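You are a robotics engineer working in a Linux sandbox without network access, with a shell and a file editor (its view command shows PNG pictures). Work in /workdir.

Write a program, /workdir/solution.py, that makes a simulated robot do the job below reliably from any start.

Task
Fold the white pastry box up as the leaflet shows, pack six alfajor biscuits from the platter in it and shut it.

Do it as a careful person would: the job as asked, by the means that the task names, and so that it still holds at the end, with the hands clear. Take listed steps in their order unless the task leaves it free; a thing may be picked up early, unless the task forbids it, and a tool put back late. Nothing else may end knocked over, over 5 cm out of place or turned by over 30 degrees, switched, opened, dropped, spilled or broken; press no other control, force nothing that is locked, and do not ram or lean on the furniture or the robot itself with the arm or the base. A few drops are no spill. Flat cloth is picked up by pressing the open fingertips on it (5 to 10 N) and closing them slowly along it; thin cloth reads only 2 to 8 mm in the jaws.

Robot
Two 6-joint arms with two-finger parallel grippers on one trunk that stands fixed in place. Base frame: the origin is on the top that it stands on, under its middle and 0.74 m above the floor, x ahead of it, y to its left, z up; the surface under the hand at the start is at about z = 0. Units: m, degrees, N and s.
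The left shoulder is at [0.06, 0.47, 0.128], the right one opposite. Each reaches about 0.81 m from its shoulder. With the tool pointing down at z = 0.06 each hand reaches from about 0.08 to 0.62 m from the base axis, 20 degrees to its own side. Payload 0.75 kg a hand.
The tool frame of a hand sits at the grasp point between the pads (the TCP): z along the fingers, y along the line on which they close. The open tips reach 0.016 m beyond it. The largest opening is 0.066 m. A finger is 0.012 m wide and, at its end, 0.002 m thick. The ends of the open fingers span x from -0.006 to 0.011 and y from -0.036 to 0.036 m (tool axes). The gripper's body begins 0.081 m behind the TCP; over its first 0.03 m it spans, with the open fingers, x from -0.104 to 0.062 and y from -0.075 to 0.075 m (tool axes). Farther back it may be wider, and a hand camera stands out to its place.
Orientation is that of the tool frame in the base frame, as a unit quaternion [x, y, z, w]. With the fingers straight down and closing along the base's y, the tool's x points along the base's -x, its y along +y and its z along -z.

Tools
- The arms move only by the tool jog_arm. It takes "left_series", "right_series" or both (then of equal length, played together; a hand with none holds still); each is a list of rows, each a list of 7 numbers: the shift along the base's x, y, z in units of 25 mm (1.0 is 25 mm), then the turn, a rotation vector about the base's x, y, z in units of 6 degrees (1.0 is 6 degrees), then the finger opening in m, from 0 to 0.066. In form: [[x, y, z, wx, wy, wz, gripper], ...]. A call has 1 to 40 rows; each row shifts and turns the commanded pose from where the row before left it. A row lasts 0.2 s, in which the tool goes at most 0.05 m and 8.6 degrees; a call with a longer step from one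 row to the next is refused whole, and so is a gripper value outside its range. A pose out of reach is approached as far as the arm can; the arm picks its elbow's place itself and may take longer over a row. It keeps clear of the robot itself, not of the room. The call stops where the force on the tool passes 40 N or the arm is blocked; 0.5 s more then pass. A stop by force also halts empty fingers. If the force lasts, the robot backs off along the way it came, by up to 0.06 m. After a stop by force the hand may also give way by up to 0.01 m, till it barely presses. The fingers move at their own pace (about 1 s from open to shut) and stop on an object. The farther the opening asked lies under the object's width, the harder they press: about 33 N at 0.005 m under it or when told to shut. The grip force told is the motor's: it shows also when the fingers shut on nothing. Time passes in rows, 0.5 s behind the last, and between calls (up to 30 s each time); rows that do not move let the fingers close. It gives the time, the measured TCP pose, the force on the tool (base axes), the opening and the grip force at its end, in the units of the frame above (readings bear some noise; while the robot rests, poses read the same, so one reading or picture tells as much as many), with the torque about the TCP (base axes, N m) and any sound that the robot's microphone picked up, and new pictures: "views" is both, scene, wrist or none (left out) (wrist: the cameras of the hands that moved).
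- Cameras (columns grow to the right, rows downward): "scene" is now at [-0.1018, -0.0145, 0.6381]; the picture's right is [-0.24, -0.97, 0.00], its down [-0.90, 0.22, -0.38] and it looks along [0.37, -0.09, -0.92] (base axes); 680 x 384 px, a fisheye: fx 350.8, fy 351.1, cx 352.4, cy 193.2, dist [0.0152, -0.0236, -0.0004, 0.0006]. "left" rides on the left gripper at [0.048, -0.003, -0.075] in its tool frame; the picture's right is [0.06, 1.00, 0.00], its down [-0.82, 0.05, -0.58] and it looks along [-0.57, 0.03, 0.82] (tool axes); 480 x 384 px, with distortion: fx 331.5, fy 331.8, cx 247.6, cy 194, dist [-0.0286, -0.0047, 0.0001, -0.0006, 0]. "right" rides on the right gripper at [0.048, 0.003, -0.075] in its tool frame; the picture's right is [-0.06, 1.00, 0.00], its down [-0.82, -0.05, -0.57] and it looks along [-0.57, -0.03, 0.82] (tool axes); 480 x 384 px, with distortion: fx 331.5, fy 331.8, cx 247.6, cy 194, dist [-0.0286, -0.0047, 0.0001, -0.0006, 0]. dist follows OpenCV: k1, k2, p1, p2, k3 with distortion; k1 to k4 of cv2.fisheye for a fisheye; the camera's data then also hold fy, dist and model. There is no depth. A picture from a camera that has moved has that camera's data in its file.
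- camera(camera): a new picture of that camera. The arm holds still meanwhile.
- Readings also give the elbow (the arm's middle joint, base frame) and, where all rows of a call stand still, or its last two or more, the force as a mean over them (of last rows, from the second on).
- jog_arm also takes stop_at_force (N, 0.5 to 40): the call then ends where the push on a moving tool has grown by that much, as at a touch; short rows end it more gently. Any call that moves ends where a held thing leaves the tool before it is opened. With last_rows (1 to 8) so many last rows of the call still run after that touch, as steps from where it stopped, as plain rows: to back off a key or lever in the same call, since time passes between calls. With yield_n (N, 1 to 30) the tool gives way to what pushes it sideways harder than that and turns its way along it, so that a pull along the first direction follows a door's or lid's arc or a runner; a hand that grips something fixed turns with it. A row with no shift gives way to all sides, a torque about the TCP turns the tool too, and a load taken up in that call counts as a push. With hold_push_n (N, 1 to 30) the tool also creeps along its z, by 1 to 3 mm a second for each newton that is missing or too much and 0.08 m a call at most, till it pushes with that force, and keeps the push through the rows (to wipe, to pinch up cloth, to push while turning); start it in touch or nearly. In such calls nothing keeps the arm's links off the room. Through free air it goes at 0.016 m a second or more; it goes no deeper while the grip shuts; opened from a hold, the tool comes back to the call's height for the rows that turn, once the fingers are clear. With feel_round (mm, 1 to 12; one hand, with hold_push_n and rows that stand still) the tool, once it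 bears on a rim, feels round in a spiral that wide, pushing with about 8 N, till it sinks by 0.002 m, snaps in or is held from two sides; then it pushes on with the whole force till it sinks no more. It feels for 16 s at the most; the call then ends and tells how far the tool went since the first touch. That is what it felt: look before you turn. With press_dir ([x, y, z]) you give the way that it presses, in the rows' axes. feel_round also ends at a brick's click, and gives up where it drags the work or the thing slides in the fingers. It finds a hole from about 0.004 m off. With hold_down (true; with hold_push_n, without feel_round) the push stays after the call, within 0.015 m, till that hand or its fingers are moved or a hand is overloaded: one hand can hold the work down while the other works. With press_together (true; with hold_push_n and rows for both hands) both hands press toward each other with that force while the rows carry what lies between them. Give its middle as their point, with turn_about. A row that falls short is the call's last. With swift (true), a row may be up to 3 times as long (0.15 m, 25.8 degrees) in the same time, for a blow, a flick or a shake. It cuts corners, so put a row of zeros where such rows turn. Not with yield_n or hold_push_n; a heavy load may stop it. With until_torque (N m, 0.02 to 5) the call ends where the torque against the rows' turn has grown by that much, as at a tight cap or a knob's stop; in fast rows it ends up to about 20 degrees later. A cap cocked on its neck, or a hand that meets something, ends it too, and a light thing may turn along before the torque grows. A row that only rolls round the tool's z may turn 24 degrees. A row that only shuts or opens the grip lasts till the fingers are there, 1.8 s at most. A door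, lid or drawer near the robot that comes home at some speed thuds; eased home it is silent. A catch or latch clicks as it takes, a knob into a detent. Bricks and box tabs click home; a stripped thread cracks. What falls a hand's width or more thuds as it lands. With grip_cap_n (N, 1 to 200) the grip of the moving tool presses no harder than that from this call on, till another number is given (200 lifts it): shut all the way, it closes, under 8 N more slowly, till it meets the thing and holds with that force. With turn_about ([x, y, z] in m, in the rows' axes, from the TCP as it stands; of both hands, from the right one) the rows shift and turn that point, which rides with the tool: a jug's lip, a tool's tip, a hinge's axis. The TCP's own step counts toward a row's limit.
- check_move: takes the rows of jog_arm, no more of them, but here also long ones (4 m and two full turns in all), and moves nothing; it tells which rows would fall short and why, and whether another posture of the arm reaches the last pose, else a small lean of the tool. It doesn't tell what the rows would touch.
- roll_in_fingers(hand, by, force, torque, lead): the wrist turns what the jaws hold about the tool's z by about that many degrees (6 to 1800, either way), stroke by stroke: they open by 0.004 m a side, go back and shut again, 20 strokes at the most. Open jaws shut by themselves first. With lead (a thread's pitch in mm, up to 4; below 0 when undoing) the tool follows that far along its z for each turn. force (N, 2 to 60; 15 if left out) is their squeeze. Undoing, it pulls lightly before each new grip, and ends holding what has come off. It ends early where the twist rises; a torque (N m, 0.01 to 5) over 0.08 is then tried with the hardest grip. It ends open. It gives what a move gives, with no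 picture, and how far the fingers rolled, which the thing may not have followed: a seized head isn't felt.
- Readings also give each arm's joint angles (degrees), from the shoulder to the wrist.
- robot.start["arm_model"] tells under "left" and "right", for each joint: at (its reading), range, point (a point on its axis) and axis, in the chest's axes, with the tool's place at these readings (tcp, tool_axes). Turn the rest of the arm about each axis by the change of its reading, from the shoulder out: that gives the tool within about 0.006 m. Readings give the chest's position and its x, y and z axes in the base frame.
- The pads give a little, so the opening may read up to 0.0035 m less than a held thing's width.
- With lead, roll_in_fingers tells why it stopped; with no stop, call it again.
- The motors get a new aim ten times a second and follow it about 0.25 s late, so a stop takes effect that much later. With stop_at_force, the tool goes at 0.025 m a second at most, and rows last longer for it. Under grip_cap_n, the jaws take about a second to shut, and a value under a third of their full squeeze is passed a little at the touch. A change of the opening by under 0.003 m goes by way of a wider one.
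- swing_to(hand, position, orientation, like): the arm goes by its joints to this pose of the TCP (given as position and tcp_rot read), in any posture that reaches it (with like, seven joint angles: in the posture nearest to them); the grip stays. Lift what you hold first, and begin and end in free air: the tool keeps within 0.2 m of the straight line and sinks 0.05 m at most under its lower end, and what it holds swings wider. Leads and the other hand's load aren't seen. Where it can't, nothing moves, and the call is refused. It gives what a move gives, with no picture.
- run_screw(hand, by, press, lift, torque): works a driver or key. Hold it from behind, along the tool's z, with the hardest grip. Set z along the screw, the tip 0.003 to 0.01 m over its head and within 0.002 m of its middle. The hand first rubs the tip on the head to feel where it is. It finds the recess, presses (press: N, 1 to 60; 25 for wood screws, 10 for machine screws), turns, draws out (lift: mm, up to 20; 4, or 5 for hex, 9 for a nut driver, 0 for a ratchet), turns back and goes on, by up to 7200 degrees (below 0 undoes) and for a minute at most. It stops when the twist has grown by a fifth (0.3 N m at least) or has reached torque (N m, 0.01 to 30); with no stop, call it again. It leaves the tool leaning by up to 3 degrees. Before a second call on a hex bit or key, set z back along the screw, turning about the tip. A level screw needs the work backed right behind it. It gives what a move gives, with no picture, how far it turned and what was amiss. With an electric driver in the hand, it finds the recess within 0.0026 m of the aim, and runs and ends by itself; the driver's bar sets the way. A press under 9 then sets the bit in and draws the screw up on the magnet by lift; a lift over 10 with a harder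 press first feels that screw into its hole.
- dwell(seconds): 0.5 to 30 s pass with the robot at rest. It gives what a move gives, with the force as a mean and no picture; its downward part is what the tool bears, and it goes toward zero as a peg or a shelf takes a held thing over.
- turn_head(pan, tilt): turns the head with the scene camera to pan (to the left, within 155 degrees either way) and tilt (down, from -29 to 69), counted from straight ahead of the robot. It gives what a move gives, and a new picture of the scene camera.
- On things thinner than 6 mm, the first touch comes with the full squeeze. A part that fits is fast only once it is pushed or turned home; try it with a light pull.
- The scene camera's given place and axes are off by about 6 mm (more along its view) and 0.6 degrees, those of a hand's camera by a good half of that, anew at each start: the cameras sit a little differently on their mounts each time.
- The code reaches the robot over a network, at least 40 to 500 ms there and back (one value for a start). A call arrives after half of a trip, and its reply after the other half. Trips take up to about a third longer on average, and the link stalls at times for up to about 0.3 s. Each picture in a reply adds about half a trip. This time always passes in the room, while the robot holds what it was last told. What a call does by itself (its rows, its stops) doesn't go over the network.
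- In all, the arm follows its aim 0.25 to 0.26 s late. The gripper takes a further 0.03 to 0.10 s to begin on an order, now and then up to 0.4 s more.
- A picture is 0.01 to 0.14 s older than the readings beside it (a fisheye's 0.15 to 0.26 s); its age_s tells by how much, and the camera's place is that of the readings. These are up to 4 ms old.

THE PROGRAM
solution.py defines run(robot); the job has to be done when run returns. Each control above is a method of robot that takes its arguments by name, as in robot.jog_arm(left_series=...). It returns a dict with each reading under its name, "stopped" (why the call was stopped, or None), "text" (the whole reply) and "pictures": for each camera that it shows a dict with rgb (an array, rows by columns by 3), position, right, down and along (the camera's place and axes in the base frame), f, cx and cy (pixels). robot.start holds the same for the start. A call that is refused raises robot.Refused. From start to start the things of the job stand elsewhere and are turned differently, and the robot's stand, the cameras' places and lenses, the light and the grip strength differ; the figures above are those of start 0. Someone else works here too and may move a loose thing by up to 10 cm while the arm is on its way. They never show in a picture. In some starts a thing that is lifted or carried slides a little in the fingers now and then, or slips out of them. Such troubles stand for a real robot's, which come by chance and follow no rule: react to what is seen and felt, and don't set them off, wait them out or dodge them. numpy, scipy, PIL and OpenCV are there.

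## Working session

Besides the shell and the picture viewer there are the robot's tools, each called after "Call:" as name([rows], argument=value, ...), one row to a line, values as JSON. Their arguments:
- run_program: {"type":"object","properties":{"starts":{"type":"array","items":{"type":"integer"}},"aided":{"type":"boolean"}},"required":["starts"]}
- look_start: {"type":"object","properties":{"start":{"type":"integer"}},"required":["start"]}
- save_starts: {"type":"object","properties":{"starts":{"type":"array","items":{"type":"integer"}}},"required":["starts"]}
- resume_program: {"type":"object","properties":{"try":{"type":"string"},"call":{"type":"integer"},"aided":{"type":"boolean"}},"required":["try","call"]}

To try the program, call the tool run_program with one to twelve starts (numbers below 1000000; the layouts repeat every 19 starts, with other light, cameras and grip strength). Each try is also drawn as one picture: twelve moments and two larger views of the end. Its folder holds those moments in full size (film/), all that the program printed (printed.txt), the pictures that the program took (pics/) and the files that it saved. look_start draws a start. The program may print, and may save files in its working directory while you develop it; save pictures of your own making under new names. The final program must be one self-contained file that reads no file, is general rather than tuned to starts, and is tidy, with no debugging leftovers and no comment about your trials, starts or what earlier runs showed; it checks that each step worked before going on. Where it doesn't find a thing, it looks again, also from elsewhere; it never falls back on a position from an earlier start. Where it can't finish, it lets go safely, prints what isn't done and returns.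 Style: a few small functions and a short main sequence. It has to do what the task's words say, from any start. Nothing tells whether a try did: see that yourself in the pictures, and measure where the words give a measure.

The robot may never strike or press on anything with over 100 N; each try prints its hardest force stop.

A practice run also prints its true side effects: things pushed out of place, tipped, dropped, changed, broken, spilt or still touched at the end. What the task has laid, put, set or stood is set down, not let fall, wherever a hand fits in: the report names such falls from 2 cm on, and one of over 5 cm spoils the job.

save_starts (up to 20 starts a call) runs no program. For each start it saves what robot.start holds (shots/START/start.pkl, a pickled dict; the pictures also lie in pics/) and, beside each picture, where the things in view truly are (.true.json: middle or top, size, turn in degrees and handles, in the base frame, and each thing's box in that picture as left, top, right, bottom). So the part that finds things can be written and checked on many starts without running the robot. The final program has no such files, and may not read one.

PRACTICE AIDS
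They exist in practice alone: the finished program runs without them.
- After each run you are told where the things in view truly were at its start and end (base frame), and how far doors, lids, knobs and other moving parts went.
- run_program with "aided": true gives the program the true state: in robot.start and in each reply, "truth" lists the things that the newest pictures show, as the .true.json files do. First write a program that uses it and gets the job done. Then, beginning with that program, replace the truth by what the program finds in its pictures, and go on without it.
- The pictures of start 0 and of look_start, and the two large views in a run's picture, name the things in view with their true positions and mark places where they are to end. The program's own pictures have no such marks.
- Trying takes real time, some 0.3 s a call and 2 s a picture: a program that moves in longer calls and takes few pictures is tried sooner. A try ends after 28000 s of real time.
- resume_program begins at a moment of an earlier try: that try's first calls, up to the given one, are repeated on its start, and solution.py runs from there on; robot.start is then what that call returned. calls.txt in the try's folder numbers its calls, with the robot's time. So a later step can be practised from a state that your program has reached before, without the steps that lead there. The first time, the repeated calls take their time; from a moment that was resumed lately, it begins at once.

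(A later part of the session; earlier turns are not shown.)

```bash
cd /workdir; cat src/c_see.py src/d_rig.py
```

```text
# ---------------------------------------------------------------- seeing

POLE = [[-.16 * z, 0, z, 46 if z == 0 else 30] for z in range(0, 500, 25)]
HAND_CAMERA, HAND_CAMERA_AXIS = np.array([48, 0, -75.]), np.array([-.574, 0, .818])     # in the tool frame
FINGER_AREAS = [[(0, 145), (152, 96), (178, 160), (95, 384), (0, 384)],
                [(480, 150), (370, 96), (338, 160), (430, 384), (480, 384)]]


class View:
    """A picture with its camera. The correction (shift and turn) is shared by all pictures of a camera."""

    def __init__(self, picture, mirror, correction, arms, carrier=None):
        self.lens, self.correction, self.carrier = picture, correction, carrier
        self.eye = mirror @ picture['position'] * 1000
        self.axes = mirror @ np.column_stack([picture['right'], picture['down'], picture['along']])
        self.rgb = cv2.GaussianBlur(picture['rgb'].astype(np.float32), (0, 0), .6) + 4
        self.pale = self.rgb[..., 2] / self.rgb[..., 0]**(0 if carrier else .5)     # card stands out from wood
        self.open = np.ones(self.pale.shape, np.float32)
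        self.screens = np.array(POLE + [ball for arm in arms if arm is not carrier for ball in arm.bulk()])
        if carrier:
            self.reading = carrier.reading
            tcp, axes = chain(carrier.side, self.reading)[:2]
            self.eye, self.axes = (self.eye - tcp) @ axes, axes.T @ self.axes
            cv2.fillPoly(self.open, np.int32(FINGER_AREAS), 0)

    def on_mount(self):
        return self.eye + self.correction[:3], turn(self.correction[3:]) @ self.axes

    def camera(self):
        """Place and axes of the camera in the base frame."""
        eye, axes = self.on_mount()
        if not self.carrier:
            return eye, axes
        tcp, tool = chain(self.carrier.side, self.reading + self.carrier.zero)[:2]
        return tcp + tool @ eye, tool @ axes

    def pixels(self, points, camera=None):
        eye, axes = camera or self.camera()
        x, y, z = np.moveaxis((points - eye) @ axes, -1, 0)
        lens, k = self.lens, self.lens['dist']
        radius = np.hypot(x, y) + 1e-9
        if lens['model'] == 'fisheye':
            angle = np.arctan2(radius, z)
            scale = angle * np.polyval([*k[3::-1], 1], angle**2) / radius
            x, y = x * scale, y * scale
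        else:
            z = np.maximum(z, radius / 2)
            x, y, square = x / z, y / z, (radius / z)**2
            scale = np.polyval([k[4], k[1], k[0], 1], square) + 2 * (k[2] * y + k[3] * x)
            x, y = x * scale + k[3] * square, y * scale + k[2] * square
        return np.stack([lens['f'] * x + lens['cx'], lens['fy'] * y + lens['cy']], -1)

    def shows(self, points):
        """Which points are in the picture and not behind the robot."""
        eye = self.camera()[0]
        rays, shown = unit(points - eye), sample(self.open, self.pixels(points), 'constant') > .99
        for *centre, radius in self.screens:
            along = rays @ (centre - eye)
            shown &= (along < 0) | (size(centre - eye)**2 - along**2 > radius**2)
        return shown

    def contrast(self, points, across, camera=None):
        """How much brighter it is one step before the points than one step beyond them, all told."""
        inner, outer = (sample(self.pale, self.pixels(points + s * across, camera)) for s in (-1, 1))
        return np.clip(np.log(inner / outer), -.5, .5).sum(-1)

    def drops(self, points, across, reach, camera=None):
        """The fall in brightness across the edge at each point, in steps from -reach to reach pixels."""
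        pixels = self.pixels(points, camera)
        normals = unit(self.pixels(points + .2 * across, camera) - pixels)
        steps = np.arange(-reach - .75, reach + .76, .25)
        profile = sample(self.pale, pixels[:, None] + steps[:, None] * normals[:, None])
        inner, outer = profile[:, :-6], profile[:, 6:]
        level = cv2.blur(profile, (17, 1))[:, 3:-3]
        return (inner - outer) / np.maximum(level, .3 * np.median(profile)), steps[3:-3], pixels, normals

    def match(self, points, across, reach, camera=None):
        """Which points have an edge within reach, where in the picture, and its normal."""
        drops, steps, pixels, normals = self.drops(points, across, reach, camera)
        best = (drops * (1 - .4 * (steps / reach)**2)).argmax(1)
        rows = np.arange(len(points))
        for _ in range(3):
            near = np.clip(best[:, None] + [-1, 0, 1], 0, len(steps) - 1)
            best = near[rows, drops[rows[:, None], near].argmax(1)]
        found = (drops[rows, best] > .1) & (abs(steps[best]) < reach)
        return found, (pixels + steps[best, None] * normals)[found], normals[found]

    def from_above(self, middle, half, cell):
        """A level square of points around the middle, the picture laid on them, and which are in sight."""
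        steps = np.arange(-half, half + cell, cell)
        points = np.stack(np.meshgrid(steps, steps, 0, indexing='ij'), -1)[:, :, 0] + middle
        pixels = self.pixels(points).astype(np.float32)
        top = cv2.remap(self.rgb, pixels, None, cv2.INTER_LINEAR, borderMode=cv2.BORDER_REPLICATE)
        return points, top, self.shows(points)


def sample(image, pixels, mode='nearest'):
    return map_coordinates(image, [pixels[..., 1], pixels[..., 0]], order=1, mode=mode)


def visible_edges(box, view):
    points, across, panels = box.edges(view.camera()[0])
    shown = view.shows(points) & view.shows(points + 6 * across)
    return points[shown], across[shown], panels[shown]


def edge_misses(box, view, reach):
    """Pairs the box's rims with edges in the picture; gives a function for their distances in pixels."""
    points, across, _ = visible_edges(box, view)
    if not len(points):
        return lambda: np.zeros(0)
    found, pixels, normals = view.match(points, across, reach)
    local = (points[found] - box.at(0, 0, 0)) @ box.axes
    return lambda: ((view.pixels(local @ box.axes.T + box.at(0, 0, 0)) - pixels) * normals).sum(1)


def finger_rims():
    """Points on the outlines of the open fingers in the tool frame, and the way from each into the finger."""
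    rows = []
    for s in (-1, 1):
        for start, way, out, steps in (((6.9, 33 * s, 17), (-1, 0, 0), (0, -s, 1), (2, 3.4, 4.8, 6.2, 7.6)),
                                       ((6.9, 35.5 * s, 17), (.235, .306 * s, -1), (1, 0, 1), (2, 4, 6, 9, 12, 15)),
                                       ((-2.7, 33 * s, 17), (-.337, .087 * s, -1), (0, -s, 0), (2, 5, 8, 12, 16, 20))):
            normal = unit(np.cross(way, start - HAND_CAMERA))
            rows += [[*start + t * np.array(way), *-normal * np.sign(normal @ out)] for t in steps]
    return np.hsplit(np.array(rows), 2)


FINGER_RIMS, INTO_FINGERS = finger_rims()


def finger_misses(view, reach, weight=1):
    """As edge_misses, for the fingers in a hand camera's picture."""
    found, pixels, normals = view.match(FINGER_RIMS, INTO_FINGERS, reach, view.on_mount())
    return lambda: np.tile(((view.pixels(FINGER_RIMS[found], view.on_mount()) - pixels) * normals).sum(1), weight)


def seek(array, spread, score):
    """Adjusts an array in place by a narrowing random search for the best score(width of the search)."""
    random = np.random.default_rng(0)
    for width in (1.3, .7, .4, .2, .1):
        trials, scores = [array.copy(), *random.normal(array, spread * width, (300, len(array)))], []
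        for array[:] in trials:
            scores.append(score(width))
        array[:] = trials[np.argmax(scores)]


def solve(unknowns, misses, scale):
    """Adjusts arrays in place so that the misses vanish; unknowns lists (array, expected value, its spread)."""
    def residuals():
        return np.concatenate([miss() for miss in misses])
    cells = [(array, i) for array, _, _ in unknowns for i in range(len(array))]
    spread = np.concatenate([spread for _, _, spread in unknowns])
    start, columns = residuals(), []
    for (array, i), nudge in zip(cells, spread * 1e-4):
        array[i] += nudge
        columns.append((residuals() - start) * 1e4)
        array[i] -= nudge
    slope, step = np.array(columns).T, np.zeros(len(cells))
    off = np.concatenate([array - expected for array, expected, _ in unknowns]) / spread
    for _ in range(4):
        weights = .4 / scale / (1 + ((start + slope @ step) / scale)**2)
        step = -np.linalg.solve(slope.T * weights @ slope + np.eye(len(cells)), slope.T * weights @ start + off)
    for (array, i), change in zip(cells, step * spread):
        array[i] += change


def edge_share(box, view, reach=2):
    """The share of the box's edges that the picture shows where they should be."""
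    return (abs(edge_misses(box, view, reach)()) < reach / 2).sum() / max(40, len(visible_edges(box, view)[0]))


def track(box, view, reaches=(5, 3, 2, 2)):
    """Fits the box's pose to the picture. Gives the share of its edges that then agree."""
    for reach in reaches:
        solve([(box.pose, box.pose.copy(), [10, 10, 4])], [edge_misses(box, view, reach)], reach / 3)
    return edge_share(box, view)


def silhouette(box, eye, corner, cell, count):
    """Where on a level grid the eye sees the box's lit faces, its shaded faces and its raised edges."""
    def cells(points):
        rays = points - eye
        return np.int32(8 / cell * ((eye - rays * eye[2] / rays[:, 2:])[:, :2] - corner[:2])[:, ::-1])
    image = np.zeros((count, count, 3), np.uint8)
    faces = [(False, 0, 0, np.array([box.at(sign * x, y, 2) for x, y in SLOT])) for sign in (-1, 1)]
    for (axes, shift), (_, outline) in zip(box.frames().values(), PANELS.values()):
        points = shift + outline @ axes[:, :2].T + CARD / 2 * axes[:, 2]
        lit = (points[0] - eye) @ axes[:, 2] < 0 or axes[2, 2] < -.3
        faces.append((axes[2, 2] < .95, -size(points.mean(0) - eye), (255, 0) if lit else (0, 255), points))
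    for raised, _, colour, points in sorted(faces, key=lambda face: face[:2]):
        cv2.fillPoly(image, [cells(points)], colour, cv2.LINE_AA, 3)
        if raised:
            cv2.polylines(image, [cells(np.roll(points, -1, 0))], False, (0, 0, 255), 1, cv2.LINE_AA, 3)
    return np.float32(image) / 255


def gauge(box, view, choices):
    """From each list of ways that the box may be folded, takes the one that best explains the picture's tint."""
    def detail(image):
        return (image - cv2.blur(image, (11, 11))).reshape(shown.size, -1) * shown.reshape(-1, 1)

    def score(angles):
        box.angle.update(angles)
        faces = detail(cv2.blur(silhouette(box, view.camera()[0], grid[0, 0], cell, len(grid)), (3, 3)))
        fit = faces.T @ evidence
        return np.vdot(fit, np.linalg.solve(faces.T @ faces + np.eye(3), fit))
    cell = 1.3
    grid, top, shown = view.from_above(box.at(0, 50, 0), 260, cell)
    evidence = detail(np.log(top[..., 2] / top[..., 0]))
    for ways in choices:
        box.angle.update(max(ways, key=score))


def search(box, view):
    """Puts the box where its silhouette best covers pale card and leaves wood around it."""
    cell, margin, best = 4, 85, (-np.inf, None)
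    grid, top, shown = view.from_above([220, 0, 0], 560, cell)
    tint = np.log(top[..., 0] / top[..., 2])
    table = shown & (abs(grid[..., 0] - 170) < 190) & (abs(grid[..., 1]) < 380)
    wood = np.percentile(tint[table], 75)
    bright = np.clip(top[..., 2] / np.median(top[table & (abs(tint - wood) < .1), 2]), 0, 1)
    pale = np.clip((wood - .24 - tint) / .12, -1, 1)
    evidence = np.float32(np.where(pale > 0, pale * (2 * bright - 1), pale) * shown)
    evidence = cv2.copyMakeBorder(evidence, *[margin] * 4, cv2.BORDER_CONSTANT)
    for box.pose[2] in range(0, 360, 3):
        mask = np.float32(silhouette(box, view.camera()[0], box.pose[:2] - cell * margin, cell, 2 * margin + 1)[..., 0] > .6)
        border = cv2.dilate(mask, np.ones((9, 9))) - mask
        scores = cv2.matchTemplate(evidence, mask / mask.sum() - border / border.sum(), cv2.TM_CCORR)
        if scores.max() > best[0]:
            best = scores.max(), [*grid.reshape(-1, 3)[scores.argmax(), :2], box.pose[2]]
    box.pose[:] = best[1]


def find_biscuits(view, middle=(220, 0, 26), half=400, cell=1.5):
    """Biscuit tops at the middle's height: rows of x, y, z and how clear a circle each is, the clearest first."""
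    grid, top, shown = view.from_above(middle, half, cell)
    along_x, along_y = np.gradient(cv2.GaussianBlur(np.log(top[..., 2]), (0, 0), 1 / cell), cell)
    slope = along_x + 1j * along_y
    field = slope**2 / (abs(slope)**2 + .035**2) * shown
    steps = np.arange(-int(26 / cell), int(26 / cell) + 1) * cell
    offsets = steps[:, None] + 1j * steps
    ring = np.exp(-(abs(offsets) - 20)**2 / 3)
    ring = ring / ring.sum() * np.exp(2j * np.angle(offsets))
    score = cv2.filter2D(field.real, -1, ring.real) + cv2.filter2D(field.imag, -1, ring.imag)
    peaks = (score == cv2.dilate(score, np.ones(ring.shape))) & (score > .2)
    weight = np.maximum(score, 0)**6
    centres = cv2.blur(grid * weight[..., None], (3, 3))[peaks] / cv2.blur(weight, (3, 3))[peaks, None]
    return np.column_stack([centres, score[peaks]])[np.argsort(-score[peaks])]


# ---------------------------------------------------------------- the robot at the box

class Rig:
    """The two arms, the cameras and what is known of the box.

    The front hand is on the platter's side, where the box's front will be; the back hand is on the lid's side.
    """

    def __init__(self, robot, reply, flip=1):
        self.robot, self.reply, self.mirror = robot, reply, np.diag([1., flip, 1.])
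        self.front, self.back = self.arms = Arm(1, self.mirror, reply), Arm(-1, self.mirror, reply)
        self.head = np.zeros(6)      # shift and turn of the scene camera
        self.box = Box([200, 0, 0])
        self.scene = None            # the latest view of the scene camera
        self.clicks = 0              # heard so far
        self.effort = 0              # how much harder than at first the present step is tried

    def other(self, arm):
        return self.back if arm is self.front else self.front

    def play(self, paths, free=False, **options):
        """Takes the arms along their paths together. Free paths touch nothing."""
        count = max(map(len, paths.values()))
        full = [paths.get(arm) or arm.path(Aim(force=arm.force)) for arm in self.arms]
        for arm in paths:
            for aim in paths[arm]:
                joints_for(arm.side, aim.place - aim.axes @ FINGERTIP, aim.axes)
        done = slips = 0
        while done < count:
            rows, sources = [], []
            while done < count and len(rows) < 32:
                row = np.array([arm.row(path[min(done, len(path) - 1)]) for arm, path in zip(self.arms, full)])
                parts = int(max(size(row[:, :3]).max() / 1.95, size(row[:, 3:6]).max() / 1.4)) + 1
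                row[:, :6] /= parts
                rows, sources, done = rows + [row] * parts, sources + [done] * parts, done + 1
            series = {arm.name + '_series': np.array(rows)[:, i].tolist() for i, arm in enumerate(self.arms)}
            self.reply = self.robot.jog_arm(**series, **options)
            self.clicks += str(self.reply.get('heard')).count('click')
            stop = self.reply['stopped'] or ' '.join(key for key in self.reply if 'reach' in key)
            for arm in self.arms:
                arm.read(self.reply)
                if stop:
                    arm.sent = chain(arm.side, arm.reading)[:2]
            if 'left the tool' in stop and slips < 3:
                done, slips = sources[int(stop.split()[3]) - 1], slips + 1
            elif stop:
                for arm in self.arms:
                    arm.anchor()
                raise Trouble(stop)
        for arm in paths if free else ():
            arm.learn()

    def go(self, arm, *aims, step=25, swing=5.5, **options):
        self.play({arm: arm.path(*aims, step=step, swing=swing)}, **options)

    def together(self, aims, step=25, swing=5.5, **options):
        self.play({arm: arm.path(*aims[arm], step=step, swing=swing) for arm in aims}, **options)

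    def travel(self, arm, place, axes, opening, height=72):
        """Aims that lead up to a clear height, over to the place and down to it."""
        start, start_axes = arm.planned()
        ends = np.array([[*p[:2], max(height, p[2])] for p in (start, place)])
        first, last = (joints_for(arm.side, p - a @ FINGERTIP, a) for p, a in zip(ends, (start_axes, axes)))
        count = int(max(size(ends[1] - ends[0]) / 32, np.degrees(size(rotvec(axes @ start_axes.T))) / 7,
                        np.degrees(abs(last - first).max()) / 7.5)) + 1
        across = [Aim(ends[0] + t * (ends[1] - ends[0]), chain(arm.side, first + t * (last - first))[1], opening)
                  for t in np.arange(1, count + 1) / count]
        rise = [Aim(start + 6 * UP, rows=2), Aim(ends[0])] if start[2] < height - 6 else []
        return [*[Aim(rows=2)] * int(arm.force.any()), *rise, *across, Aim(place, rows=4)]

    def over(self, arm, place, axes, opening, height=72):
        self.go(arm, *self.travel(arm, place, axes, opening, height), step=35, swing=8, free=True)

    def lift(self, *arms, height=72):
        self.together({arm: [*[Aim(rows=2)] * int(arm.force.any()),
                             Aim(np.maximum(arm.planned()[0], [-np.inf, -np.inf, height]))] for arm in arms}, free=True)

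    def park(self, *arms):
        """Takes hands out of each other's way and out of the scene camera's view of the box."""
        aims = {}
        for arm in arms:
            axes = np.array([[0, -1., 0], [-1, 0, 0], [0, 0, -1]]) * [arm.side, arm.side, 1] * [-1, -1, 1]
            place = np.array([280, 280 if arm is self.front else -370, 150.])
            aims[arm] = self.travel(arm, place, axes, 40, max(72, arm.planned()[0][2]))
        self.together(aims, step=35, swing=8, free=True)

    def view(self, arm=None):
        """A new picture of the scene camera, or of an arm's hand camera."""
        name = arm.name if arm else 'scene'
        picture = self.robot.camera(camera=name)['pictures'][name]
        return View(picture, self.mirror, arm.mount if arm else self.head, self.arms, arm)

    def find_box(self, *choices):
        """Brings the box's pose up to date, searching the whole table if it isn't where it was, and gauges it."""
        box, pose, angles = self.box, self.box.pose.copy(), dict(self.box.angle)
        for attempt in range(3):
            self.scene = self.view()
            for lost in (False, True):
                if lost:
                    search(box, self.scene)
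                share = track(box, self.scene, (6, 4, 3, 2, 2))
                for _ in range(2 if choices else 0):
                    gauge(box, self.scene, choices)
                    share = track(box, self.scene, (4, 3, 2, 2))
                if share > .48 - .05 * lost - .07 * attempt:
                    return
                box.pose[:], box.angle = pose, dict(angles)
            self.park(*self.arms)
        raise Trouble('the box is not to be seen')

    def let_go(self):
        """Opens hands that grip something and draws them back the way the fingers point."""
        self.together({arm: [Aim(opening=min(66, arm.width + 30 * (arm.width > arm.opening + 1)), rows=4),
                             Aim(arm.planned()[0] - 55 * arm.planned()[1][:, 2])] for arm in self.arms}, step=15)

    def attempt(self, action, *arguments, choices=()):
        """Does an action as far as it goes, takes both hands away and looks at the box. Tells if it ran to its end."""
        finished = False
        for count in range(4):
            try:
                if count:
                    self.let_go()
                else:
                    action(self, *arguments)
                    finished = True
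                self.lift(*self.arms)
                self.park(*self.arms)
                break
            except Trouble as trouble:
                print(f'{action.__name__}: {trouble}')
        self.find_box(*choices)
        return finished

    def look_at(self, arm, point, distance, axes):
        """A picture of a point from the hand camera, with the fingers open."""
        self.over(arm, point + axes @ (FINGERTIP - HAND_CAMERA - distance * HAND_CAMERA_AXIS), axes, 66, height=62)
        return self.view(arm)
```

```bash
cd /workdir; cat src/e_prep.py src/f_fold.py
```

```text
# ---------------------------------------------------------------- getting ready

FIRST_PLACE = np.array([186, -140, 180.])      # x, y, yaw of the box while its far side is folded
FAR_LIMIT = 392                                # the box is kept nearer than this, on the table and off the leaflet

# Views of the flat blank: spot for the front hand and for the back hand, distance, and the arguments of Box.tool.
SURVEY = [((40, -60), (40, 80), 290, (0, 1), 10, (0, 1), (1, 0)),
          ((0, -40), (0, 20), 330, (0, 1), 5, (1, 0), (0, 1)),
          ((-40, -60), (-40, 100), 290, (0, 1), 10, (0, 1), (-1, 0)),
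          ((-90, -120), (-80, 180), 180, (0, 1), 10, (0, 1), (-1, 0)),
          ((-90, -100), (-90, 10), 210, (0, 1), 38, (0, 1), (-1, 0)),
          ((-95, 90), (-95, -90), 240, (0, 1), 30, (1, 0), (0, 1)),
          ((-95, -90), (-95, 100), 190, (-1, 0), 20, (1, 0), (0, 1)),
          ((80, -90), (80, 100), 190, (1, 0), 20, (1, 0), (0, 1)),
          ((80, -120), (80, 125), 180, (0, 1), 10, (0, 1), (1, 0))]
ZERO_SPREAD = np.radians([.7, .6, .7, 2, 2, 3])
MOUNT_SPREAD = np.array([3.3, 2, 3.3, *np.radians([.35] * 3)])
HEAD_SPREAD = np.array([5, 5, 8, *np.radians([.5] * 3)])


def begin(robot):
    """Clears the view, finds the platter's side and the flat blank."""
    rig = Rig(robot, robot.start)
    rig.park(*rig.arms)
    robot.turn_head(pan=0, tilt=64)
    rig.find_box()
    x, y, yaw = rig.box.pose
    if np.median(find_biscuits(rig.scene)[:5, 1]) < y:
        rig = Rig(robot, rig.reply, flip=-1)
        rig.box.pose[:] = x, -y, 180 - yaw
        rig.park(*rig.arms)
        rig.find_box()
    return rig


def survey(rig, arm, count):
    """Pictures of the blank from one hand, and their mean, in which only the fingers stay sharp."""
    nominal, way, views = Box(FIRST_PLACE), np.array([1, arm.side]), []
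    for *spots, distance, toward, lean, closing, camera in SURVEY[:count]:
        axes = nominal.tool(toward * way, lean, closing, camera * way)
        views.append(rig.look_at(arm, nominal.at(*spots[arm is rig.back], 0), distance, axes))
    rig.park(arm)
    fingers = copy(views[0])
    fingers.pale = np.mean([view.pale for view in views], 0)
    return views, fingers


def align_roughly(box, arm, views, fingers):
    """First guesses for a hand camera's place on its mount and for the arm's zero errors."""
    seek(arm.mount[:3], MOUNT_SPREAD[:3],
         lambda width: fingers.contrast(FINGER_RIMS, INTO_FINGERS * (.6 + 1.5 * width), fingers.on_mount()))
    for reach in (10, 6, 4, 3):
        solve([(arm.mount, 0, MOUNT_SPREAD)], [finger_misses(fingers, reach)], reach / 3)
    edges = [(view, *visible_edges(box, view)[:2]) for view in views[:3]]
    seek(arm.zero, ZERO_SPREAD,
         lambda width: sum(view.contrast(points[::2], across[::2] * (2 + 8 * width)) for view, points, across in edges))


def calibrate(rig, count):
    """Fits the cameras' places and the joints' zero errors to so many pictures a hand of the flat blank."""
    box = rig.box
    for _ in range(3):
        views, hands, unknowns = [rig.scene], [], [(box.pose, box.pose.copy(), [10, 10, 4]), (rig.head, 0, HEAD_SPREAD)]
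        for arm in rig.arms:
            own, fingers = survey(rig, arm, count)
            align_roughly(box, arm, own, fingers)
            views, hands = views + own, hands + [fingers]
            unknowns += [(arm.zero, 0, ZERO_SPREAD), (arm.mount, 0, MOUNT_SPREAD)]
            for reach in (14, 10, 7, 5, 3, 3, 2):
                solve(unknowns, [edge_misses(box, view, reach) for view in views]
                      + [finger_misses(view, 3, weight=3 * count) for view in hands], reach / 3)
            arm.rezero()
        share = [edge_share(box, view, 3) for view in views[1:]]
        pose = box.pose.copy()
        rig.find_box()
        if min(np.mean(share[:count]), np.mean(share[count:])) > .6 and size(box.pose - pose) < 2:
            return
    raise Trouble('the hand cameras do not agree on where the blank lies')


def platter_edge(view):
    """How near to the box's side of the table the platter comes."""
    biscuits = find_biscuits(view)[:6]
    biscuits = biscuits[biscuits[:, 3] > .6 * biscuits[0, 3], :2]
    centre, (width, length), angle = cv2.minAreaRect(np.float32(biscuits))
    return cv2.boxPoints((centre, (width + 76, length + 76), angle))[:, 1].min()


def clear_of(edge, box, pose):
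    """The nearest pose with this yaw in which the box keeps off the platter and the far limit."""
    reach = ((box.rims()[0] - box.at(0, 0, 0)) @ box.axes @ yawed(pose[2]).T).max(0)
    return np.minimum(pose, [FAR_LIMIT - reach[0], edge - 12 - reach[1], np.inf])


def drag(rig, poses, spots):
    """Presses the box with both hands at these spots of it and slides it through the poses."""
    def place(arm, pose):
        return Box(pose).at(*spots[arm], CARD)
    box, way = rig.box, [rig.box.pose.copy(), *poses]
    axes = {arm: Box(FIRST_PLACE).tool((0, arm.side), 22, (0, 1), (-1, 0)) for arm in rig.arms}
    rig.together({arm: rig.travel(arm, place(arm, box.pose) + 10 * UP, axes[arm], 0) for arm in rig.arms},
                 step=35, swing=8, free=True)
    rig.together({arm: [Aim(place(arm, box.pose), rows=2), Aim(force=-12 * UP)] for arm in rig.arms})
    rig.together({arm: [Aim(place(arm, pose), force=-12 * UP + 6 * unit(place(arm, pose) - place(arm, last) + 1e-6),
                            rows=max(size(place(a, pose) - place(a, last)) for a in rig.arms) // 12 + 1)
                        for last, pose in zip(way, way[1:])] for arm in rig.arms}, step=12)
    box.pose[:] = way[-1]


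def press_spots(box, poses):
    """Where the hands press to slide the box through the poses: far apart, and where the arms have room."""
    def cramp(spot, side):
        places = tracks[spot]
        span = size(places - [60, 470 * side])
        return np.maximum(0, [140 - places[:, 0], places[:, 0] - 330, span - 610, 235 - span]).sum(0).max()

    def merit(pair):
        apart = tracks[pair[0]] - tracks[pair[1]]
        return (min(size(apart[0]), 260) + 2 * min(apart[:, 1].min(), 120)
                - 4 * cramp(pair[0], 1) - 4 * cramp(pair[1], -1))
    spots = [(0, -6), (0, 160), (0, 215)]
    if not any(box.angle.values()):
        spots += [(s * x, y) for s in (-1, 1) for x, y in ((55, -145), (55, -92), (115, -88), (117, 0), (115, 90), (60, 165))]
    tracks = {spot: np.array([Box(pose).at(*spot, 0)[:2] for pose in [box.pose, *poses]]) for spot in spots}
    return max(permutations(spots, 2), key=merit)


def bring_box(rig, goal):
    """Slides the box to the goal, stroke by stroke, unless it is there."""
    box = rig.box
    for stroke in range(9):
        edge = platter_edge(rig.scene)
        box.pose[2] = goal[2] + wrap(box.pose[2] - goal[2])
        miss = clear_of(edge, box, goal) - box.pose
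        if abs(miss[0]) < 7 + stroke and abs(miss[1]) < 10 + stroke and abs(miss[2]) < 4 + stroke / 2:
            return
        swing = np.clip(1.15 * miss[2], -45, 45)
        poses = [clear_of(edge, box, [*goal[:2], box.pose[2] + t * swing]) for t in np.linspace(0, 1, 6)]
        rig.attempt(drag, poses, dict(zip(rig.arms, press_spots(box, poses))))
    raise Trouble('the box does not slide to the working place')


# ---------------------------------------------------------------- folding the tray

SIDES = {'far': -1, 'near': 1}
FRONT_WAYS = [dict(zip(('front wall', 'wall top', 'inner wall'), angles)) for angles in (
    (0, 0, 0), (15, 0, 0), (30, 2, 2), (42, 2, 2), (48, 25, 3), (50, 45, 10), (52, 55, 38), (90, 80, 99))]


def hold(rig, arm, spot, axes, opening=0, force=26):
    """Presses the box on the table at a spot of it, till the arm reads about this force."""
    rig.over(arm, rig.box.at(*spot, CARD + 7), axes, opening, height=68)
    rig.go(arm, Aim(rig.box.at(*spot, CARD), rows=2), Aim(force=-(force - 11) * UP))
    for _ in range(2):
        if abs(force - arm.felt[2]) > 3:
            rig.go(arm, Aim(force=arm.force - np.clip(force - arm.felt[2], -8, 8) * UP))


def peel(rig, name, length, along, inward, push=17, top=32, opening=66, camera=(0, -1)):
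    """Pushes on the edge of a flat panel with one fingertip and raises it till it stays a little off the table."""
    def at(angle, gap=0, push=0, lift=0, rows=1):
        fold = turn(np.radians(angle) * np.cross(out, up))
        return Aim(hinge + fold @ ((length + gap) * out) + (arm.table - CARD / 2) * up + opening / 2 * across,
                   axes, opening, fold @ (lift * up - push * out), rows)
    arm, holder, held, push = rig.back, rig.front, rig.front.force, push + 2 * rig.effort
    hinge, out, up = rig.box.hinge(name, along)
    axes = rig.box.tool(inward, 12, inward, camera)
    across, arm.table = -axes[:, 1] * np.sign(axes[:, 1] @ out), 0
    rig.over(arm, at(0, gap=7).place + 7 * up, axes, opening)
    rig.go(arm, at(0, gap=6.5, lift=-4, rows=3))
    arm.table = np.clip(arm.measured()[0][2] - arm.planned()[0][2], -2, 4)
    rig.together({arm: [at(0, push=push, lift=-3 - rig.effort, rows=5)],
                  holder: [Aim(force=held + push / 2 * out, rows=5)]})
    rig.go(arm, at(0, push=push, lift=2, rows=4), *[at(a, push=push, lift=3) for a in np.arange(4, top + 1, 4)])
    rig.together({arm: [Aim(rows=4), at(top, gap=10)], holder: [Aim(force=held, rows=4)]})


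def behind(hinge, angle, radius, axes, force=0, gap=0, rows=1):
    """The aim that has the shut fingertips behind a panel when it stands at this angle."""
    point, out, up = hinge
    normal = up * cos(angle) - out * sin(angle)
    back = CARD / 2 + gap + abs(normal @ axes[:, :2]) @ [5.75, 2]
    return Aim(point + radius * (out * cos(angle) + up * sin(angle)) - back * normal, axes, 0, force * normal, rows)


def bend(rig, name, length, axes, top, along=0, slow=1):
    """Gets under a raised panel and folds it to the top angle, of which it keeps about half."""
    arm, hinge = rig.back, rig.box.hinge(name, along)
    point, out, up = hinge
    low = point + (arm.table + .7) * up
    rig.over(arm, low + (length + 9) * out + up, axes, 0)
    rig.go(arm, Aim(low + (length + 4) * out, rows=2), Aim(low + (length - 4) * out, force=-3 * out, rows=2))
    rig.go(arm, *[behind(hinge, a, length - min(9, 2 + a / 3), axes, 6) for a in range(15, 91, 15)])
    rig.go(arm, *[behind(hinge, a, length - 9, axes, np.interp(a, [130, 150, 175], [6, 12, 16]), rows=slow if a > 130 else 1)
                  for a in np.arange(top, 90, -6)[::-1]])
    rig.go(arm, *[behind(hinge, a, length - 12, axes, gap=3) for a in np.linspace(top, .45 * top, 8)[1:]])
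    rig.box.angle[name] = .547 * min(top, 172) - 4.4


def fold_side(rig, side):
    box, sign, name = rig.box, SIDES[side], side + ' side'
    hold(rig, rig.front, (-44 * sign, -15), box.tool((0, 1), 25, (1, 0), (0, 1)), opening=30)
    if box.angle[name] < 22:
        peel(rig, name, 50.4, 5, (-sign, 0))
    bend(rig, name, 50.4, box.tool((-sign, 0), 20, (1, 0), (0, -1)), 158, along=35, slow=4)
    box.angle.update({side + ' front ear': -30, side + ' back ear': -30})


def fold_ear(rig, side, end):
    """Sweeps an ear round with a low fingertip, the hand leaning so that nothing else of it touches."""
    def axes(angle):
        lean = [-sign * np.interp(angle, [-40, 10, 45, 110], [0, 25, 22, 0]),
                np.interp(angle, [-40, 45], [20, 25]) if end == 'front'
                else -np.interp(angle, [-40, 45, 90, 140], [3, 22, 20, 3])]
        return box.tool(lean, size(lean), (0, 1), (-1 if end == 'front' else -sign, 0))

    def at(angle, posture, **options):
        hinge = box.hinge(name, sign * np.interp(angle, [-40, 20, 90], [3, -13, -7]))
        return behind(hinge, angle, np.interp(angle, [-40, 30], [40, 49]), axes(posture), **options)
    box, sign, name, top = rig.box, SIDES[side], f'{side} {end} ear', 168
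    arm, holder = rig.arms if end == 'front' else rig.arms[::-1]
    spot, toward, lean = ((-50 * sign, 22), .4, 17) if end == 'front' else ((-44 * sign, -40), .25, 33)
    hold(rig, holder, spot, box.tool((toward * sign, holder.side), lean, (0, 1), (-sign, 0)), force=21)
    rig.over(arm, *at(-80, -80)[:3])
    rig.go(arm, *[at(a, a, force=2) for a in np.linspace(-60, 60, 9)])
    rig.go(arm, *[at(a, a, force=2) for a in np.linspace(60, top, 9)[1:]])
    rig.go(arm, *[at(a, 180, gap=3) for a in np.linspace(top, 80, 6)[1:]])
    box.angle[name] = .547 * top - 4.4


def square_sides(rig):
    """Pushes both sides upright again; folding the ears has spread them."""
    box = rig.box
    work = {rig.back: (box.hinge('far side'), box.tool((1, 0), 9, (0, 1), (-1, 0))),
            rig.front: (box.hinge('near side'), box.tool((-1, 1.5), 20, (0, 1), (-1, 0)))}
    for arm, (hinge, axes) in work.items():
        rig.over(arm, *behind(hinge, 62, 42, axes, gap=11)[:3])
    rig.together({arm: [behind(hinge, a, 38, axes, 2) for a in (70, 78, 86, 93, 93)] for arm, (hinge, axes) in work.items()})
    rig.together({arm: [behind(hinge, a, 38, axes, gap=2) for a in (88, 80, 70)] for arm, (hinge, axes) in work.items()})
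    box.angle.update({'far side': 87, 'near side': 87})


def front_finger(box, out, up, lean, opening=0, force=(0, 0), rows=1):
    """The aim that has the upper fingertip so far out and up from the front wall's hinge."""
    hinge, *plane = box.hinge('front wall', 10)
    return Aim(hinge + ([out, up] - opening / 2 * heading(180 - lean)) @ plane,
               box.tool((0, 1), lean, (0, 1), (-1, 0)), opening, np.asarray(force) @ plane, rows)


def on_far_side(box, tilt=0, opening=0, force=0, rows=1):
    """The aim that has the fingers astride the far side, with the tray's front tipped up by so many degrees."""
    heel, tipped = box.at(0, 66.8, 0), turn(np.radians(-tilt) * box.axes[:, 0])
    return Aim(heel + tipped @ (box.at(-90, 22, 28) - heel) + tilt * UP,
               tipped @ box.tool((0, -1), 22, (1, 0), (0, 1)), opening, -force * UP, rows)


def raise_front(rig):
    """The back hand tips the tray, so that the front hand gets under the flat strip and swings it up."""
    def under(wall):
        lean = np.interp(wall, [42, 78], [45, 25])
        return front_finger(box, *103 * heading(wall) - 26 * heading(106 - lean) + [2, 0], lean)
    box, front, back = rig.box, rig.front, rig.back
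    rig.go(back, on_far_side(box, 11 + 2 * rig.effort, rows=5))
    rig.over(front, *front_finger(box, 118, 24, 45)[:3])
    rig.go(front, front_finger(box, 90, 22, 45, rows=3), under(30))
    rig.together({front: [under(wall) for wall in (33, 36, 39, 42)],
                  back: [on_far_side(box, rows=4), on_far_side(box, force=8)]})
    rig.go(front, *[under(wall) for wall in range(48, 79, 6)], front_finger(box, 2, 75, 25, 54, rows=5))


def roll_front(rig, tips):
    """Rolls the inner wall over the ears with the upper finger, then pinches its foot to the front wall."""
    box, arm = rig.box, rig.front
    rig.go(arm, *[front_finger(box, *tip, 25, 54, (-3, -1)) for tip in (*tips, (-34, 60), (-43, 53))], step=12)
    for stage in ((-45, 40, 22, 50), (-41, 27, 17, 44), (-36, 15, 11, 38), (-30, 6, 5, 32), (-20, 4, 3, 22), (-9, 4, 2, 10)):
        rig.go(arm, front_finger(box, *stage, (0, -6 - rig.effort), rows=2))
    rig.go(arm, Aim(opening=0, force=arm.force, rows=3))
    box.angle.update(FRONT_WAYS[-1 if 5 < arm.width < 13 else -2])
    rig.go(arm, Aim(rows=2), Aim(opening=50, rows=3))


def fold_front(rig):
    box, front, back = rig.box, rig.front, rig.back
    rig.over(back, *on_far_side(box, opening=40)[:3])
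    rig.go(back, on_far_side(box, rows=6))
    if box.angle['wall top'] < 20:
        raise_front(rig)
        roll_front(rig, ((-5, 74), (-10, 73), (-15, 70), (-24, 66)))
    else:
        rig.go(back, on_far_side(box, force=8))
        rig.over(front, *front_finger(box, 55, 62, 25, 54)[:3], height=90)
        roll_front(rig, ((0, 66), (-20, 64)))
    rig.lift(front)
    rig.go(back, Aim(opening=30, rows=4))


def press_front(rig):
    """Presses the front wall down till its tabs click into the floor."""
    box, arm, x = rig.box, rig.front, (0, -45, 45)[rig.effort % 3]
    rig.over(arm, box.at(x, -61, 66), box.tool((0, 1), 12, (1, 0), (0, 1)), 0)
    rig.go(arm, Aim(box.at(x, -61, 54), rows=3), Aim(force=-12 * UP, rows=3))
    rig.go(arm, Aim(force=-24 * UP, rows=3))
    rig.go(arm, Aim(rows=2), Aim(box.at(x, -64, 66)), Aim(box.at(x, -120, 76)))
```

```bash
cd /workdir; cat src/g_lid.py src/h_pack.py src/z_main.py
```

```text
# ---------------------------------------------------------------- the lid

def fold_wing(rig, side):
    box, sign, name = rig.box, SIDES[side], side + ' wing'
    hold(rig, rig.front, (-20 * sign, 165), box.tool((0, 1), 35, (1, 0), (0, 1)), opening=24)
    if box.angle[name] < 22:
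        peel(rig, name, 41.7, 10.5, (-sign, 0), top=36)
    bend(rig, name, 41.7, box.tool((-sign, 0), 20, (1, 0), (0, -1)), 176, along=25.5)


def upright(box, lean, way=-1):
    """Tool axes that lean and close in the box's lengthwise plane, pointing to its front (-1) or its back (1)."""
    return box.tool((0, way), lean, (0, 1), (-1, 0))


def fold_flap(rig):
    box = rig.box
    hold(rig, rig.front, (0, 155), upright(box, 33, 1))
    if box.angle['flap'] < 22:
        peel(rig, 'flap', 42, 0, (0, -1), push=15, top=40, opening=30, camera=(-1, 0))
    bend(rig, 'flap', 42, upright(box, 30), 98)


def lid_point(wall, lid, length=122.5):
    """The point (y, z) so far along the lid, for these angles of the back wall and the lid."""
    return [66.8, CARD / 2] + 50 * heading(wall) + length * heading(wall + lid)


def lift_lid(rig):
    """Lifts the lid by its flap, so that it stays far enough off the table for a finger."""
    def grip(wall, lid, flap, opening=0, out=0, rows=1):
        tip = lid_point(wall, lid) + (20 + out) * heading(wall + lid + flap)
        return Aim(box.at(0, *tip), upright(box, 90 - wall - lid - flap), opening, rows=rows)
    box, arm, flap = rig.box, rig.back, rig.box.angle['flap']
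    rig.over(arm, *grip(0, 0, flap, 26, out=30)[:3])
    rig.go(arm, grip(0, 0, flap, 26))
    rig.go(arm, grip(0, 0, flap, rows=4))
    for quarter in np.linspace(0, 1, 13)[1:].reshape(4, 3):
        rig.go(arm, *[grip(46 * t, 18 * t, flap - 8 * t) for t in quarter], step=15)
    rig.go(arm, *[grip(21 + 25 * t, 6 + 12 * t, flap - 8 * t) for t in (.8, .6, .4, .2, 0)])
    rig.go(arm, grip(21, 6, flap, 26, rows=3), grip(21, 6, flap, 26, out=32))
    box.angle.update({'back wall': 21, 'lid': 6})


def raise_back(rig):
    """Pushes the back wall upright from under the lid; let go, it comes about half way back."""
    def at(wall, lid, lean, force=0, gap=0):
        face = max(107 - lean, wall + lid)
        normal = heading(face + 90)
        tip = lid_point(wall, lid) - 59 * heading(face) - (3.5 + gap) * normal
        return Aim(box.at(0, *tip), upright(box, lean), 0, box.axes @ [0, *force * normal])
    box, arm = rig.box, rig.back
    hold(rig, rig.front, (0, -6), upright(box, 25, 1))
    if box.angle['back wall'] < 15:
        lift_lid(rig)
    wall, lid = box.angle['back wall'], box.angle['lid']
    rig.over(arm, box.at(0, 235, 135), upright(box, 30), 0, height=135)
    rig.go(arm, Aim(box.at(0, 262, 75), upright(box, 53)), at(wall, lid, 53, gap=18), at(wall, lid, 53, gap=4))
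    for stage in ((33, 6, 56, 2), (45, 9, 58, 2), (58, 10, 55, 3), (72, 11, 52, 4), (84, 12, 50, 5), (90, 12, 50, 6)):
        rig.go(arm, at(*stage), step=10)
    rig.go(arm, *[at(*stage, gap=2) for stage in ((75, 10, 50), (60, 7, 54), (45, 3, 58), (36, 0, 58))], step=15)
    rig.go(arm, Aim(box.at(0, 225, 90), upright(box, 50)), Aim(box.at(0, 255, 110), upright(box, 25)))
    box.angle.update({'back wall': 41, 'lid': 3})


def push_lid(box, wall, lid, length, lean, force=0, gap=0, rows=1):
    """The aim that has the upper of the open fingers against the outside of the lid."""
    normal = heading(max(107 - lean, wall + lid) + 90)
    back = CARD / 2 + gap + 2 * (wall + lid + lean < 180)
    tip = lid_point(wall, lid, length) - back * normal + 33 * heading(-lean)
    return Aim(box.at(0, *tip), upright(box, lean), 66, box.axes @ [0, *force * normal], rows)


def straddle_lid(box, lid, force=2):
    """The aim that has one finger on the upright back wall and the other on the lid."""
    low, along = np.array([68.5, 42]), heading(90 + lid)
    start = lid_point(90, lid, 0) + CARD / 2 * heading(lid) - low
    span = start + along * (np.sqrt((start @ along)**2 + 66**2 - start @ start) - start @ along)
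    return Aim(box.at(0, *low + span / 2), upright(box, np.degrees(np.arctan2(span[1], -span[0]))), 66,
               box.axes @ [0, *force * heading(180 + lid)], 2)


def press_flap(box, lid, flap, radius, force=0, gap=0):
    """The aim that has the fingertips on the outside of the flap while the back wall is upright."""
    normal = heading(180 + lid + flap)
    tip = lid_point(90, lid) + radius * heading(90 + lid + flap) - (CARD + gap) * normal
    return Aim(box.at(0, *tip), box.tool((0, 1), 55, (1, 0), (0, 1)), 44, box.axes @ [0, *force * normal], 2)


def shut_lid(rig):
    """The back hand swings the lid over while the front hand first holds the box and then tucks the flap in."""
    box, front, back = rig.box, rig.front, rig.back
    wall, lid, flap = (box.angle[name] for name in ('back wall', 'lid', 'flap'))
    rig.over(front, box.at(0, -60, 65), box.tool((0, 1), 45, (1, 0), (0, 1)), 44, height=80)
    rig.go(front, Aim(box.at(0, -60, 57), rows=2), Aim(force=-22 * UP))
    rig.over(back, box.at(0, 255, 110), upright(box, 25), 66, height=110)
    rig.go(back, Aim(box.at(0, 225, 80), upright(box, 50)), push_lid(box, wall, lid, 66, 59, gap=10, rows=4),
           push_lid(box, wall, lid, 62, 59))
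    for stage in ((58, 8, 62, 59, 2), (72, 12, 62, 59, 3), (84, 16, 62, 56, 4), (90, 24, 61, 52, 4),
                  (90, 38, 61, 47, 3), (90, 48, 60, 42, 3)):
        rig.go(back, push_lid(box, *stage), step=10)
    rig.go(back, straddle_lid(box, 55))
    ready = press_flap(box, 55, flap, 32, gap=10)
    rig.go(front, Aim(rows=2), Aim(box.at(0, -95, 70)), Aim(box.at(0, -100, 125), ready.axes), ready)
    for lid, *stage in ((55, flap, 32, 0), (55, 68, 31, 2), (55, 85, 29, 4), (58, 100, 27, 5), (64, 102, 26, 5),
                        (70, 102, 25, 5), (74, 100, 24, 5)):
        rig.together({front: [press_flap(box, lid, *stage)], back: [straddle_lid(box, lid)]})
    rig.go(front, Aim(front.planned()[0] + box.axes @ [0, -25, 12], rows=3))
    for lid in (80, 85, 91):
        rig.go(back, straddle_lid(box, lid, 5))
    rig.go(back, Aim(rows=3))
    box.angle.update({'back wall': 89, 'lid': 93, 'flap': 86})


# ---------------------------------------------------------------- packing

# Where each biscuit goes in the box, the way the fingers close there and how far the hand leans off the side wall.
BEDS = ((-54, 27, 0, 10), (54, 27, 0, -10), (-54, -23, 0, 10), (54, -23, 0, -10), (0, 27, 30, 0), (0, -23, 30, 0))
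BISCUIT = 18         # height
PLATTER = 8          # height of its bottom


def packed(rig):
    """The places (x, y) in the box of the biscuits that the front hand's camera sees in it."""
    box = rig.box
    view = rig.look_at(rig.front, box.at(0, 0, 20), 220, box.tool((1, .6), 30, (0, 1), (-1, 0)))
    seen = find_biscuits(view, box.at(0, 0, CARD + BISCUIT), half=115, cell=1)
    places = ((seen[:, :3] - box.at(0, 0, 0)) @ box.axes)[:, :2]
    return places[(abs(places) < [74, 50]).all(1) & (seen[:, 3] > .3)][:6]


def loose_biscuits(rig, count):
    """The tops of so many biscuits outside the box, on the platter or on the table, the nearest first."""
    seen = find_biscuits(rig.scene)
    seen = seen[np.isinf(rig.box.first_hit(rig.scene.camera()[0], seen[:, :3])) & (seen[:, 3] > .55)][:count, :3]
    return seen[np.argsort(size(seen - rig.box.at(0, 0, 0)))]


def carrying(box, yaw=0, lean=0):
    """The axes of the tool that holds a biscuit, turned and tilted by so many degrees."""
    return turn(np.radians(lean) * box.axes[:, 1]) @ yawed(yaw) @ box.tool((0, 1), 12, (1, 0), (0, 1))


def pick(rig, top):
    """Takes a biscuit up gently and gives the place where the fingertips had it."""
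    arm, axes = rig.front, carrying(Box(FIRST_PLACE))
    rig.over(arm, np.array([*top[:2], 46]), axes, 66, height=66)
    seen = find_biscuits(rig.view(arm), top, half=45, cell=.75)
    if not len(seen) or size(seen[0, :2] - top[:2]) > 25 or seen[0, 3] < .35:
        raise Trouble('the biscuit is no longer where it was')
    place = seen[0, :3] - 12 * UP
    rig.go(arm, Aim(place + 22 * UP, opening=58, rows=2), Aim(place, rows=3), free=True)
    rig.go(arm, Aim(opening=0), Aim(rows=3), grip_cap_n=3.5)
    return place, axes


def check_held(arm):
    if not 35 < arm.width < 46:
        raise Trouble('the biscuit is not in the fingers')


def set_down(rig, place, axes):
    """Carries the held biscuit to where the fingertips are at this place and lets go of it."""
    arm = rig.front
    check_held(arm)
    rig.over(arm, place + 22 * UP, axes, 0, height=66)
    check_held(arm)
    rig.go(arm, Aim(place, rows=4), free=True)
    rig.go(arm, Aim(opening=46), Aim(), Aim(place - 22 * axes[:, 2], rows=2), Aim(place - 56 * axes[:, 2]))


def fill_beds(rig, inside):
    """Moves loose biscuits to the beds that are free; one that can't be laid there goes back."""
    beds = [bed for bed in BEDS if (size(inside - bed[:2]) > 38).all()]
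    for top, (x, y, yaw, lean) in zip(loose_biscuits(rig, 6 - len(inside)), beds):
        origin = pick(rig, top)
        try:
            set_down(rig, rig.box.at(x, y, 9.5 + .3 * abs(lean)), carrying(rig.box, yaw, lean))
        except Trouble:
            set_down(rig, *origin)
            raise


def pack(rig):
    inside = np.zeros((0, 2))
    for _ in range(7):
        rig.attempt(fill_beds, inside)
        inside = packed(rig)
        if len(inside) == 6:
            return rig.go(rig.front, Aim(), grip_cap_n=200)
        rig.park(rig.front)
    raise Trouble(f'{len(inside)} biscuits are in the box')
# ---------------------------------------------------------------- the job

# Where the box is worked on (x, y, yaw), so that both hands have room.
TRAY_PLACE, WING_PLACE, LID_PLACE = np.array([[228, -140, 180.], [185, -22, 180], [235, -22, 187]])
LID_WAYS = [{'back wall': wall, 'lid': lid} for wall in range(1, 92, 4) for lid in range(1, wall + 14, 4)]


def sweep(name):
    """The ways that one panel may stand."""
    return [{name: angle} for angle in range(-45 if 'ear' in name else 0, 112, 3)]


def work(rig, place, action, arguments, least, *choices):
    """Repeats an action, with the box at this place, till a picture shows the panels at their least angles."""
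    rig.effort = 0
    for _ in range(5):
        if place is not None:
            bring_box(rig, place)
        finished = rig.attempt(action, *arguments, choices=choices or [sweep(name) for name in least])
        if all(rig.box.angle[name] >= angle for name, angle in least.items()):
            return
        rig.effort += 1 if finished else -1
    raise Trouble(f'the {" and the ".join(least)} will not stay folded')


def fold_tray(rig):
    for side, place in (('far', FIRST_PLACE), ('near', TRAY_PLACE)):
        work(rig, place, fold_side, [side], {f'{side} side': 70})
    for end in ('back', 'front'):
        for side in SIDES:
            ear = f'{side} {end} ear'
            work(rig, TRAY_PLACE, fold_ear, [side, end], {ear: 70}, sweep(f'{side} side'), sweep(ear))
    work(rig, TRAY_PLACE, square_sides, [], {'far side': 76, 'near side': 76})
    rig.clicks = 0
    work(rig, TRAY_PLACE, fold_front, [], {'inner wall': 90}, FRONT_WAYS)
    rig.box.angle.update({f'{side} {part}': 90 for side in SIDES for part in ('side', 'front ear')})
    for rig.effort in range(3):
        if rig.clicks < 2:
            rig.attempt(press_front)


def fold_lid(rig):
    for side in SIDES:
        work(rig, WING_PLACE, fold_wing, [side], {f'{side} wing': 80})
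    work(rig, LID_PLACE, fold_flap, [], {'flap': 30})
    work(rig, LID_PLACE, raise_back, [], {'back wall': 30}, LID_WAYS)


def shut(rig):
    work(rig, None, shut_lid, [], {'back wall': 80, 'lid': 80}, LID_WAYS)


def get_ready(rig):
    calibrate(rig, 3)
    bring_box(rig, FIRST_PLACE)
    calibrate(rig, len(SURVEY))


def run(robot):
    left = [get_ready, fold_tray, fold_lid, pack, shut]
    try:
        rig = begin(robot)
        while left:
            left[0](rig)
            left.pop(0)
        print('The box is folded, packed with six biscuits and shut.')
    except Trouble as trouble:
        print(f'Stopped: {trouble}. Not done: {", ".join(step.__name__.replace("_", " ") for step in left)}.')
```

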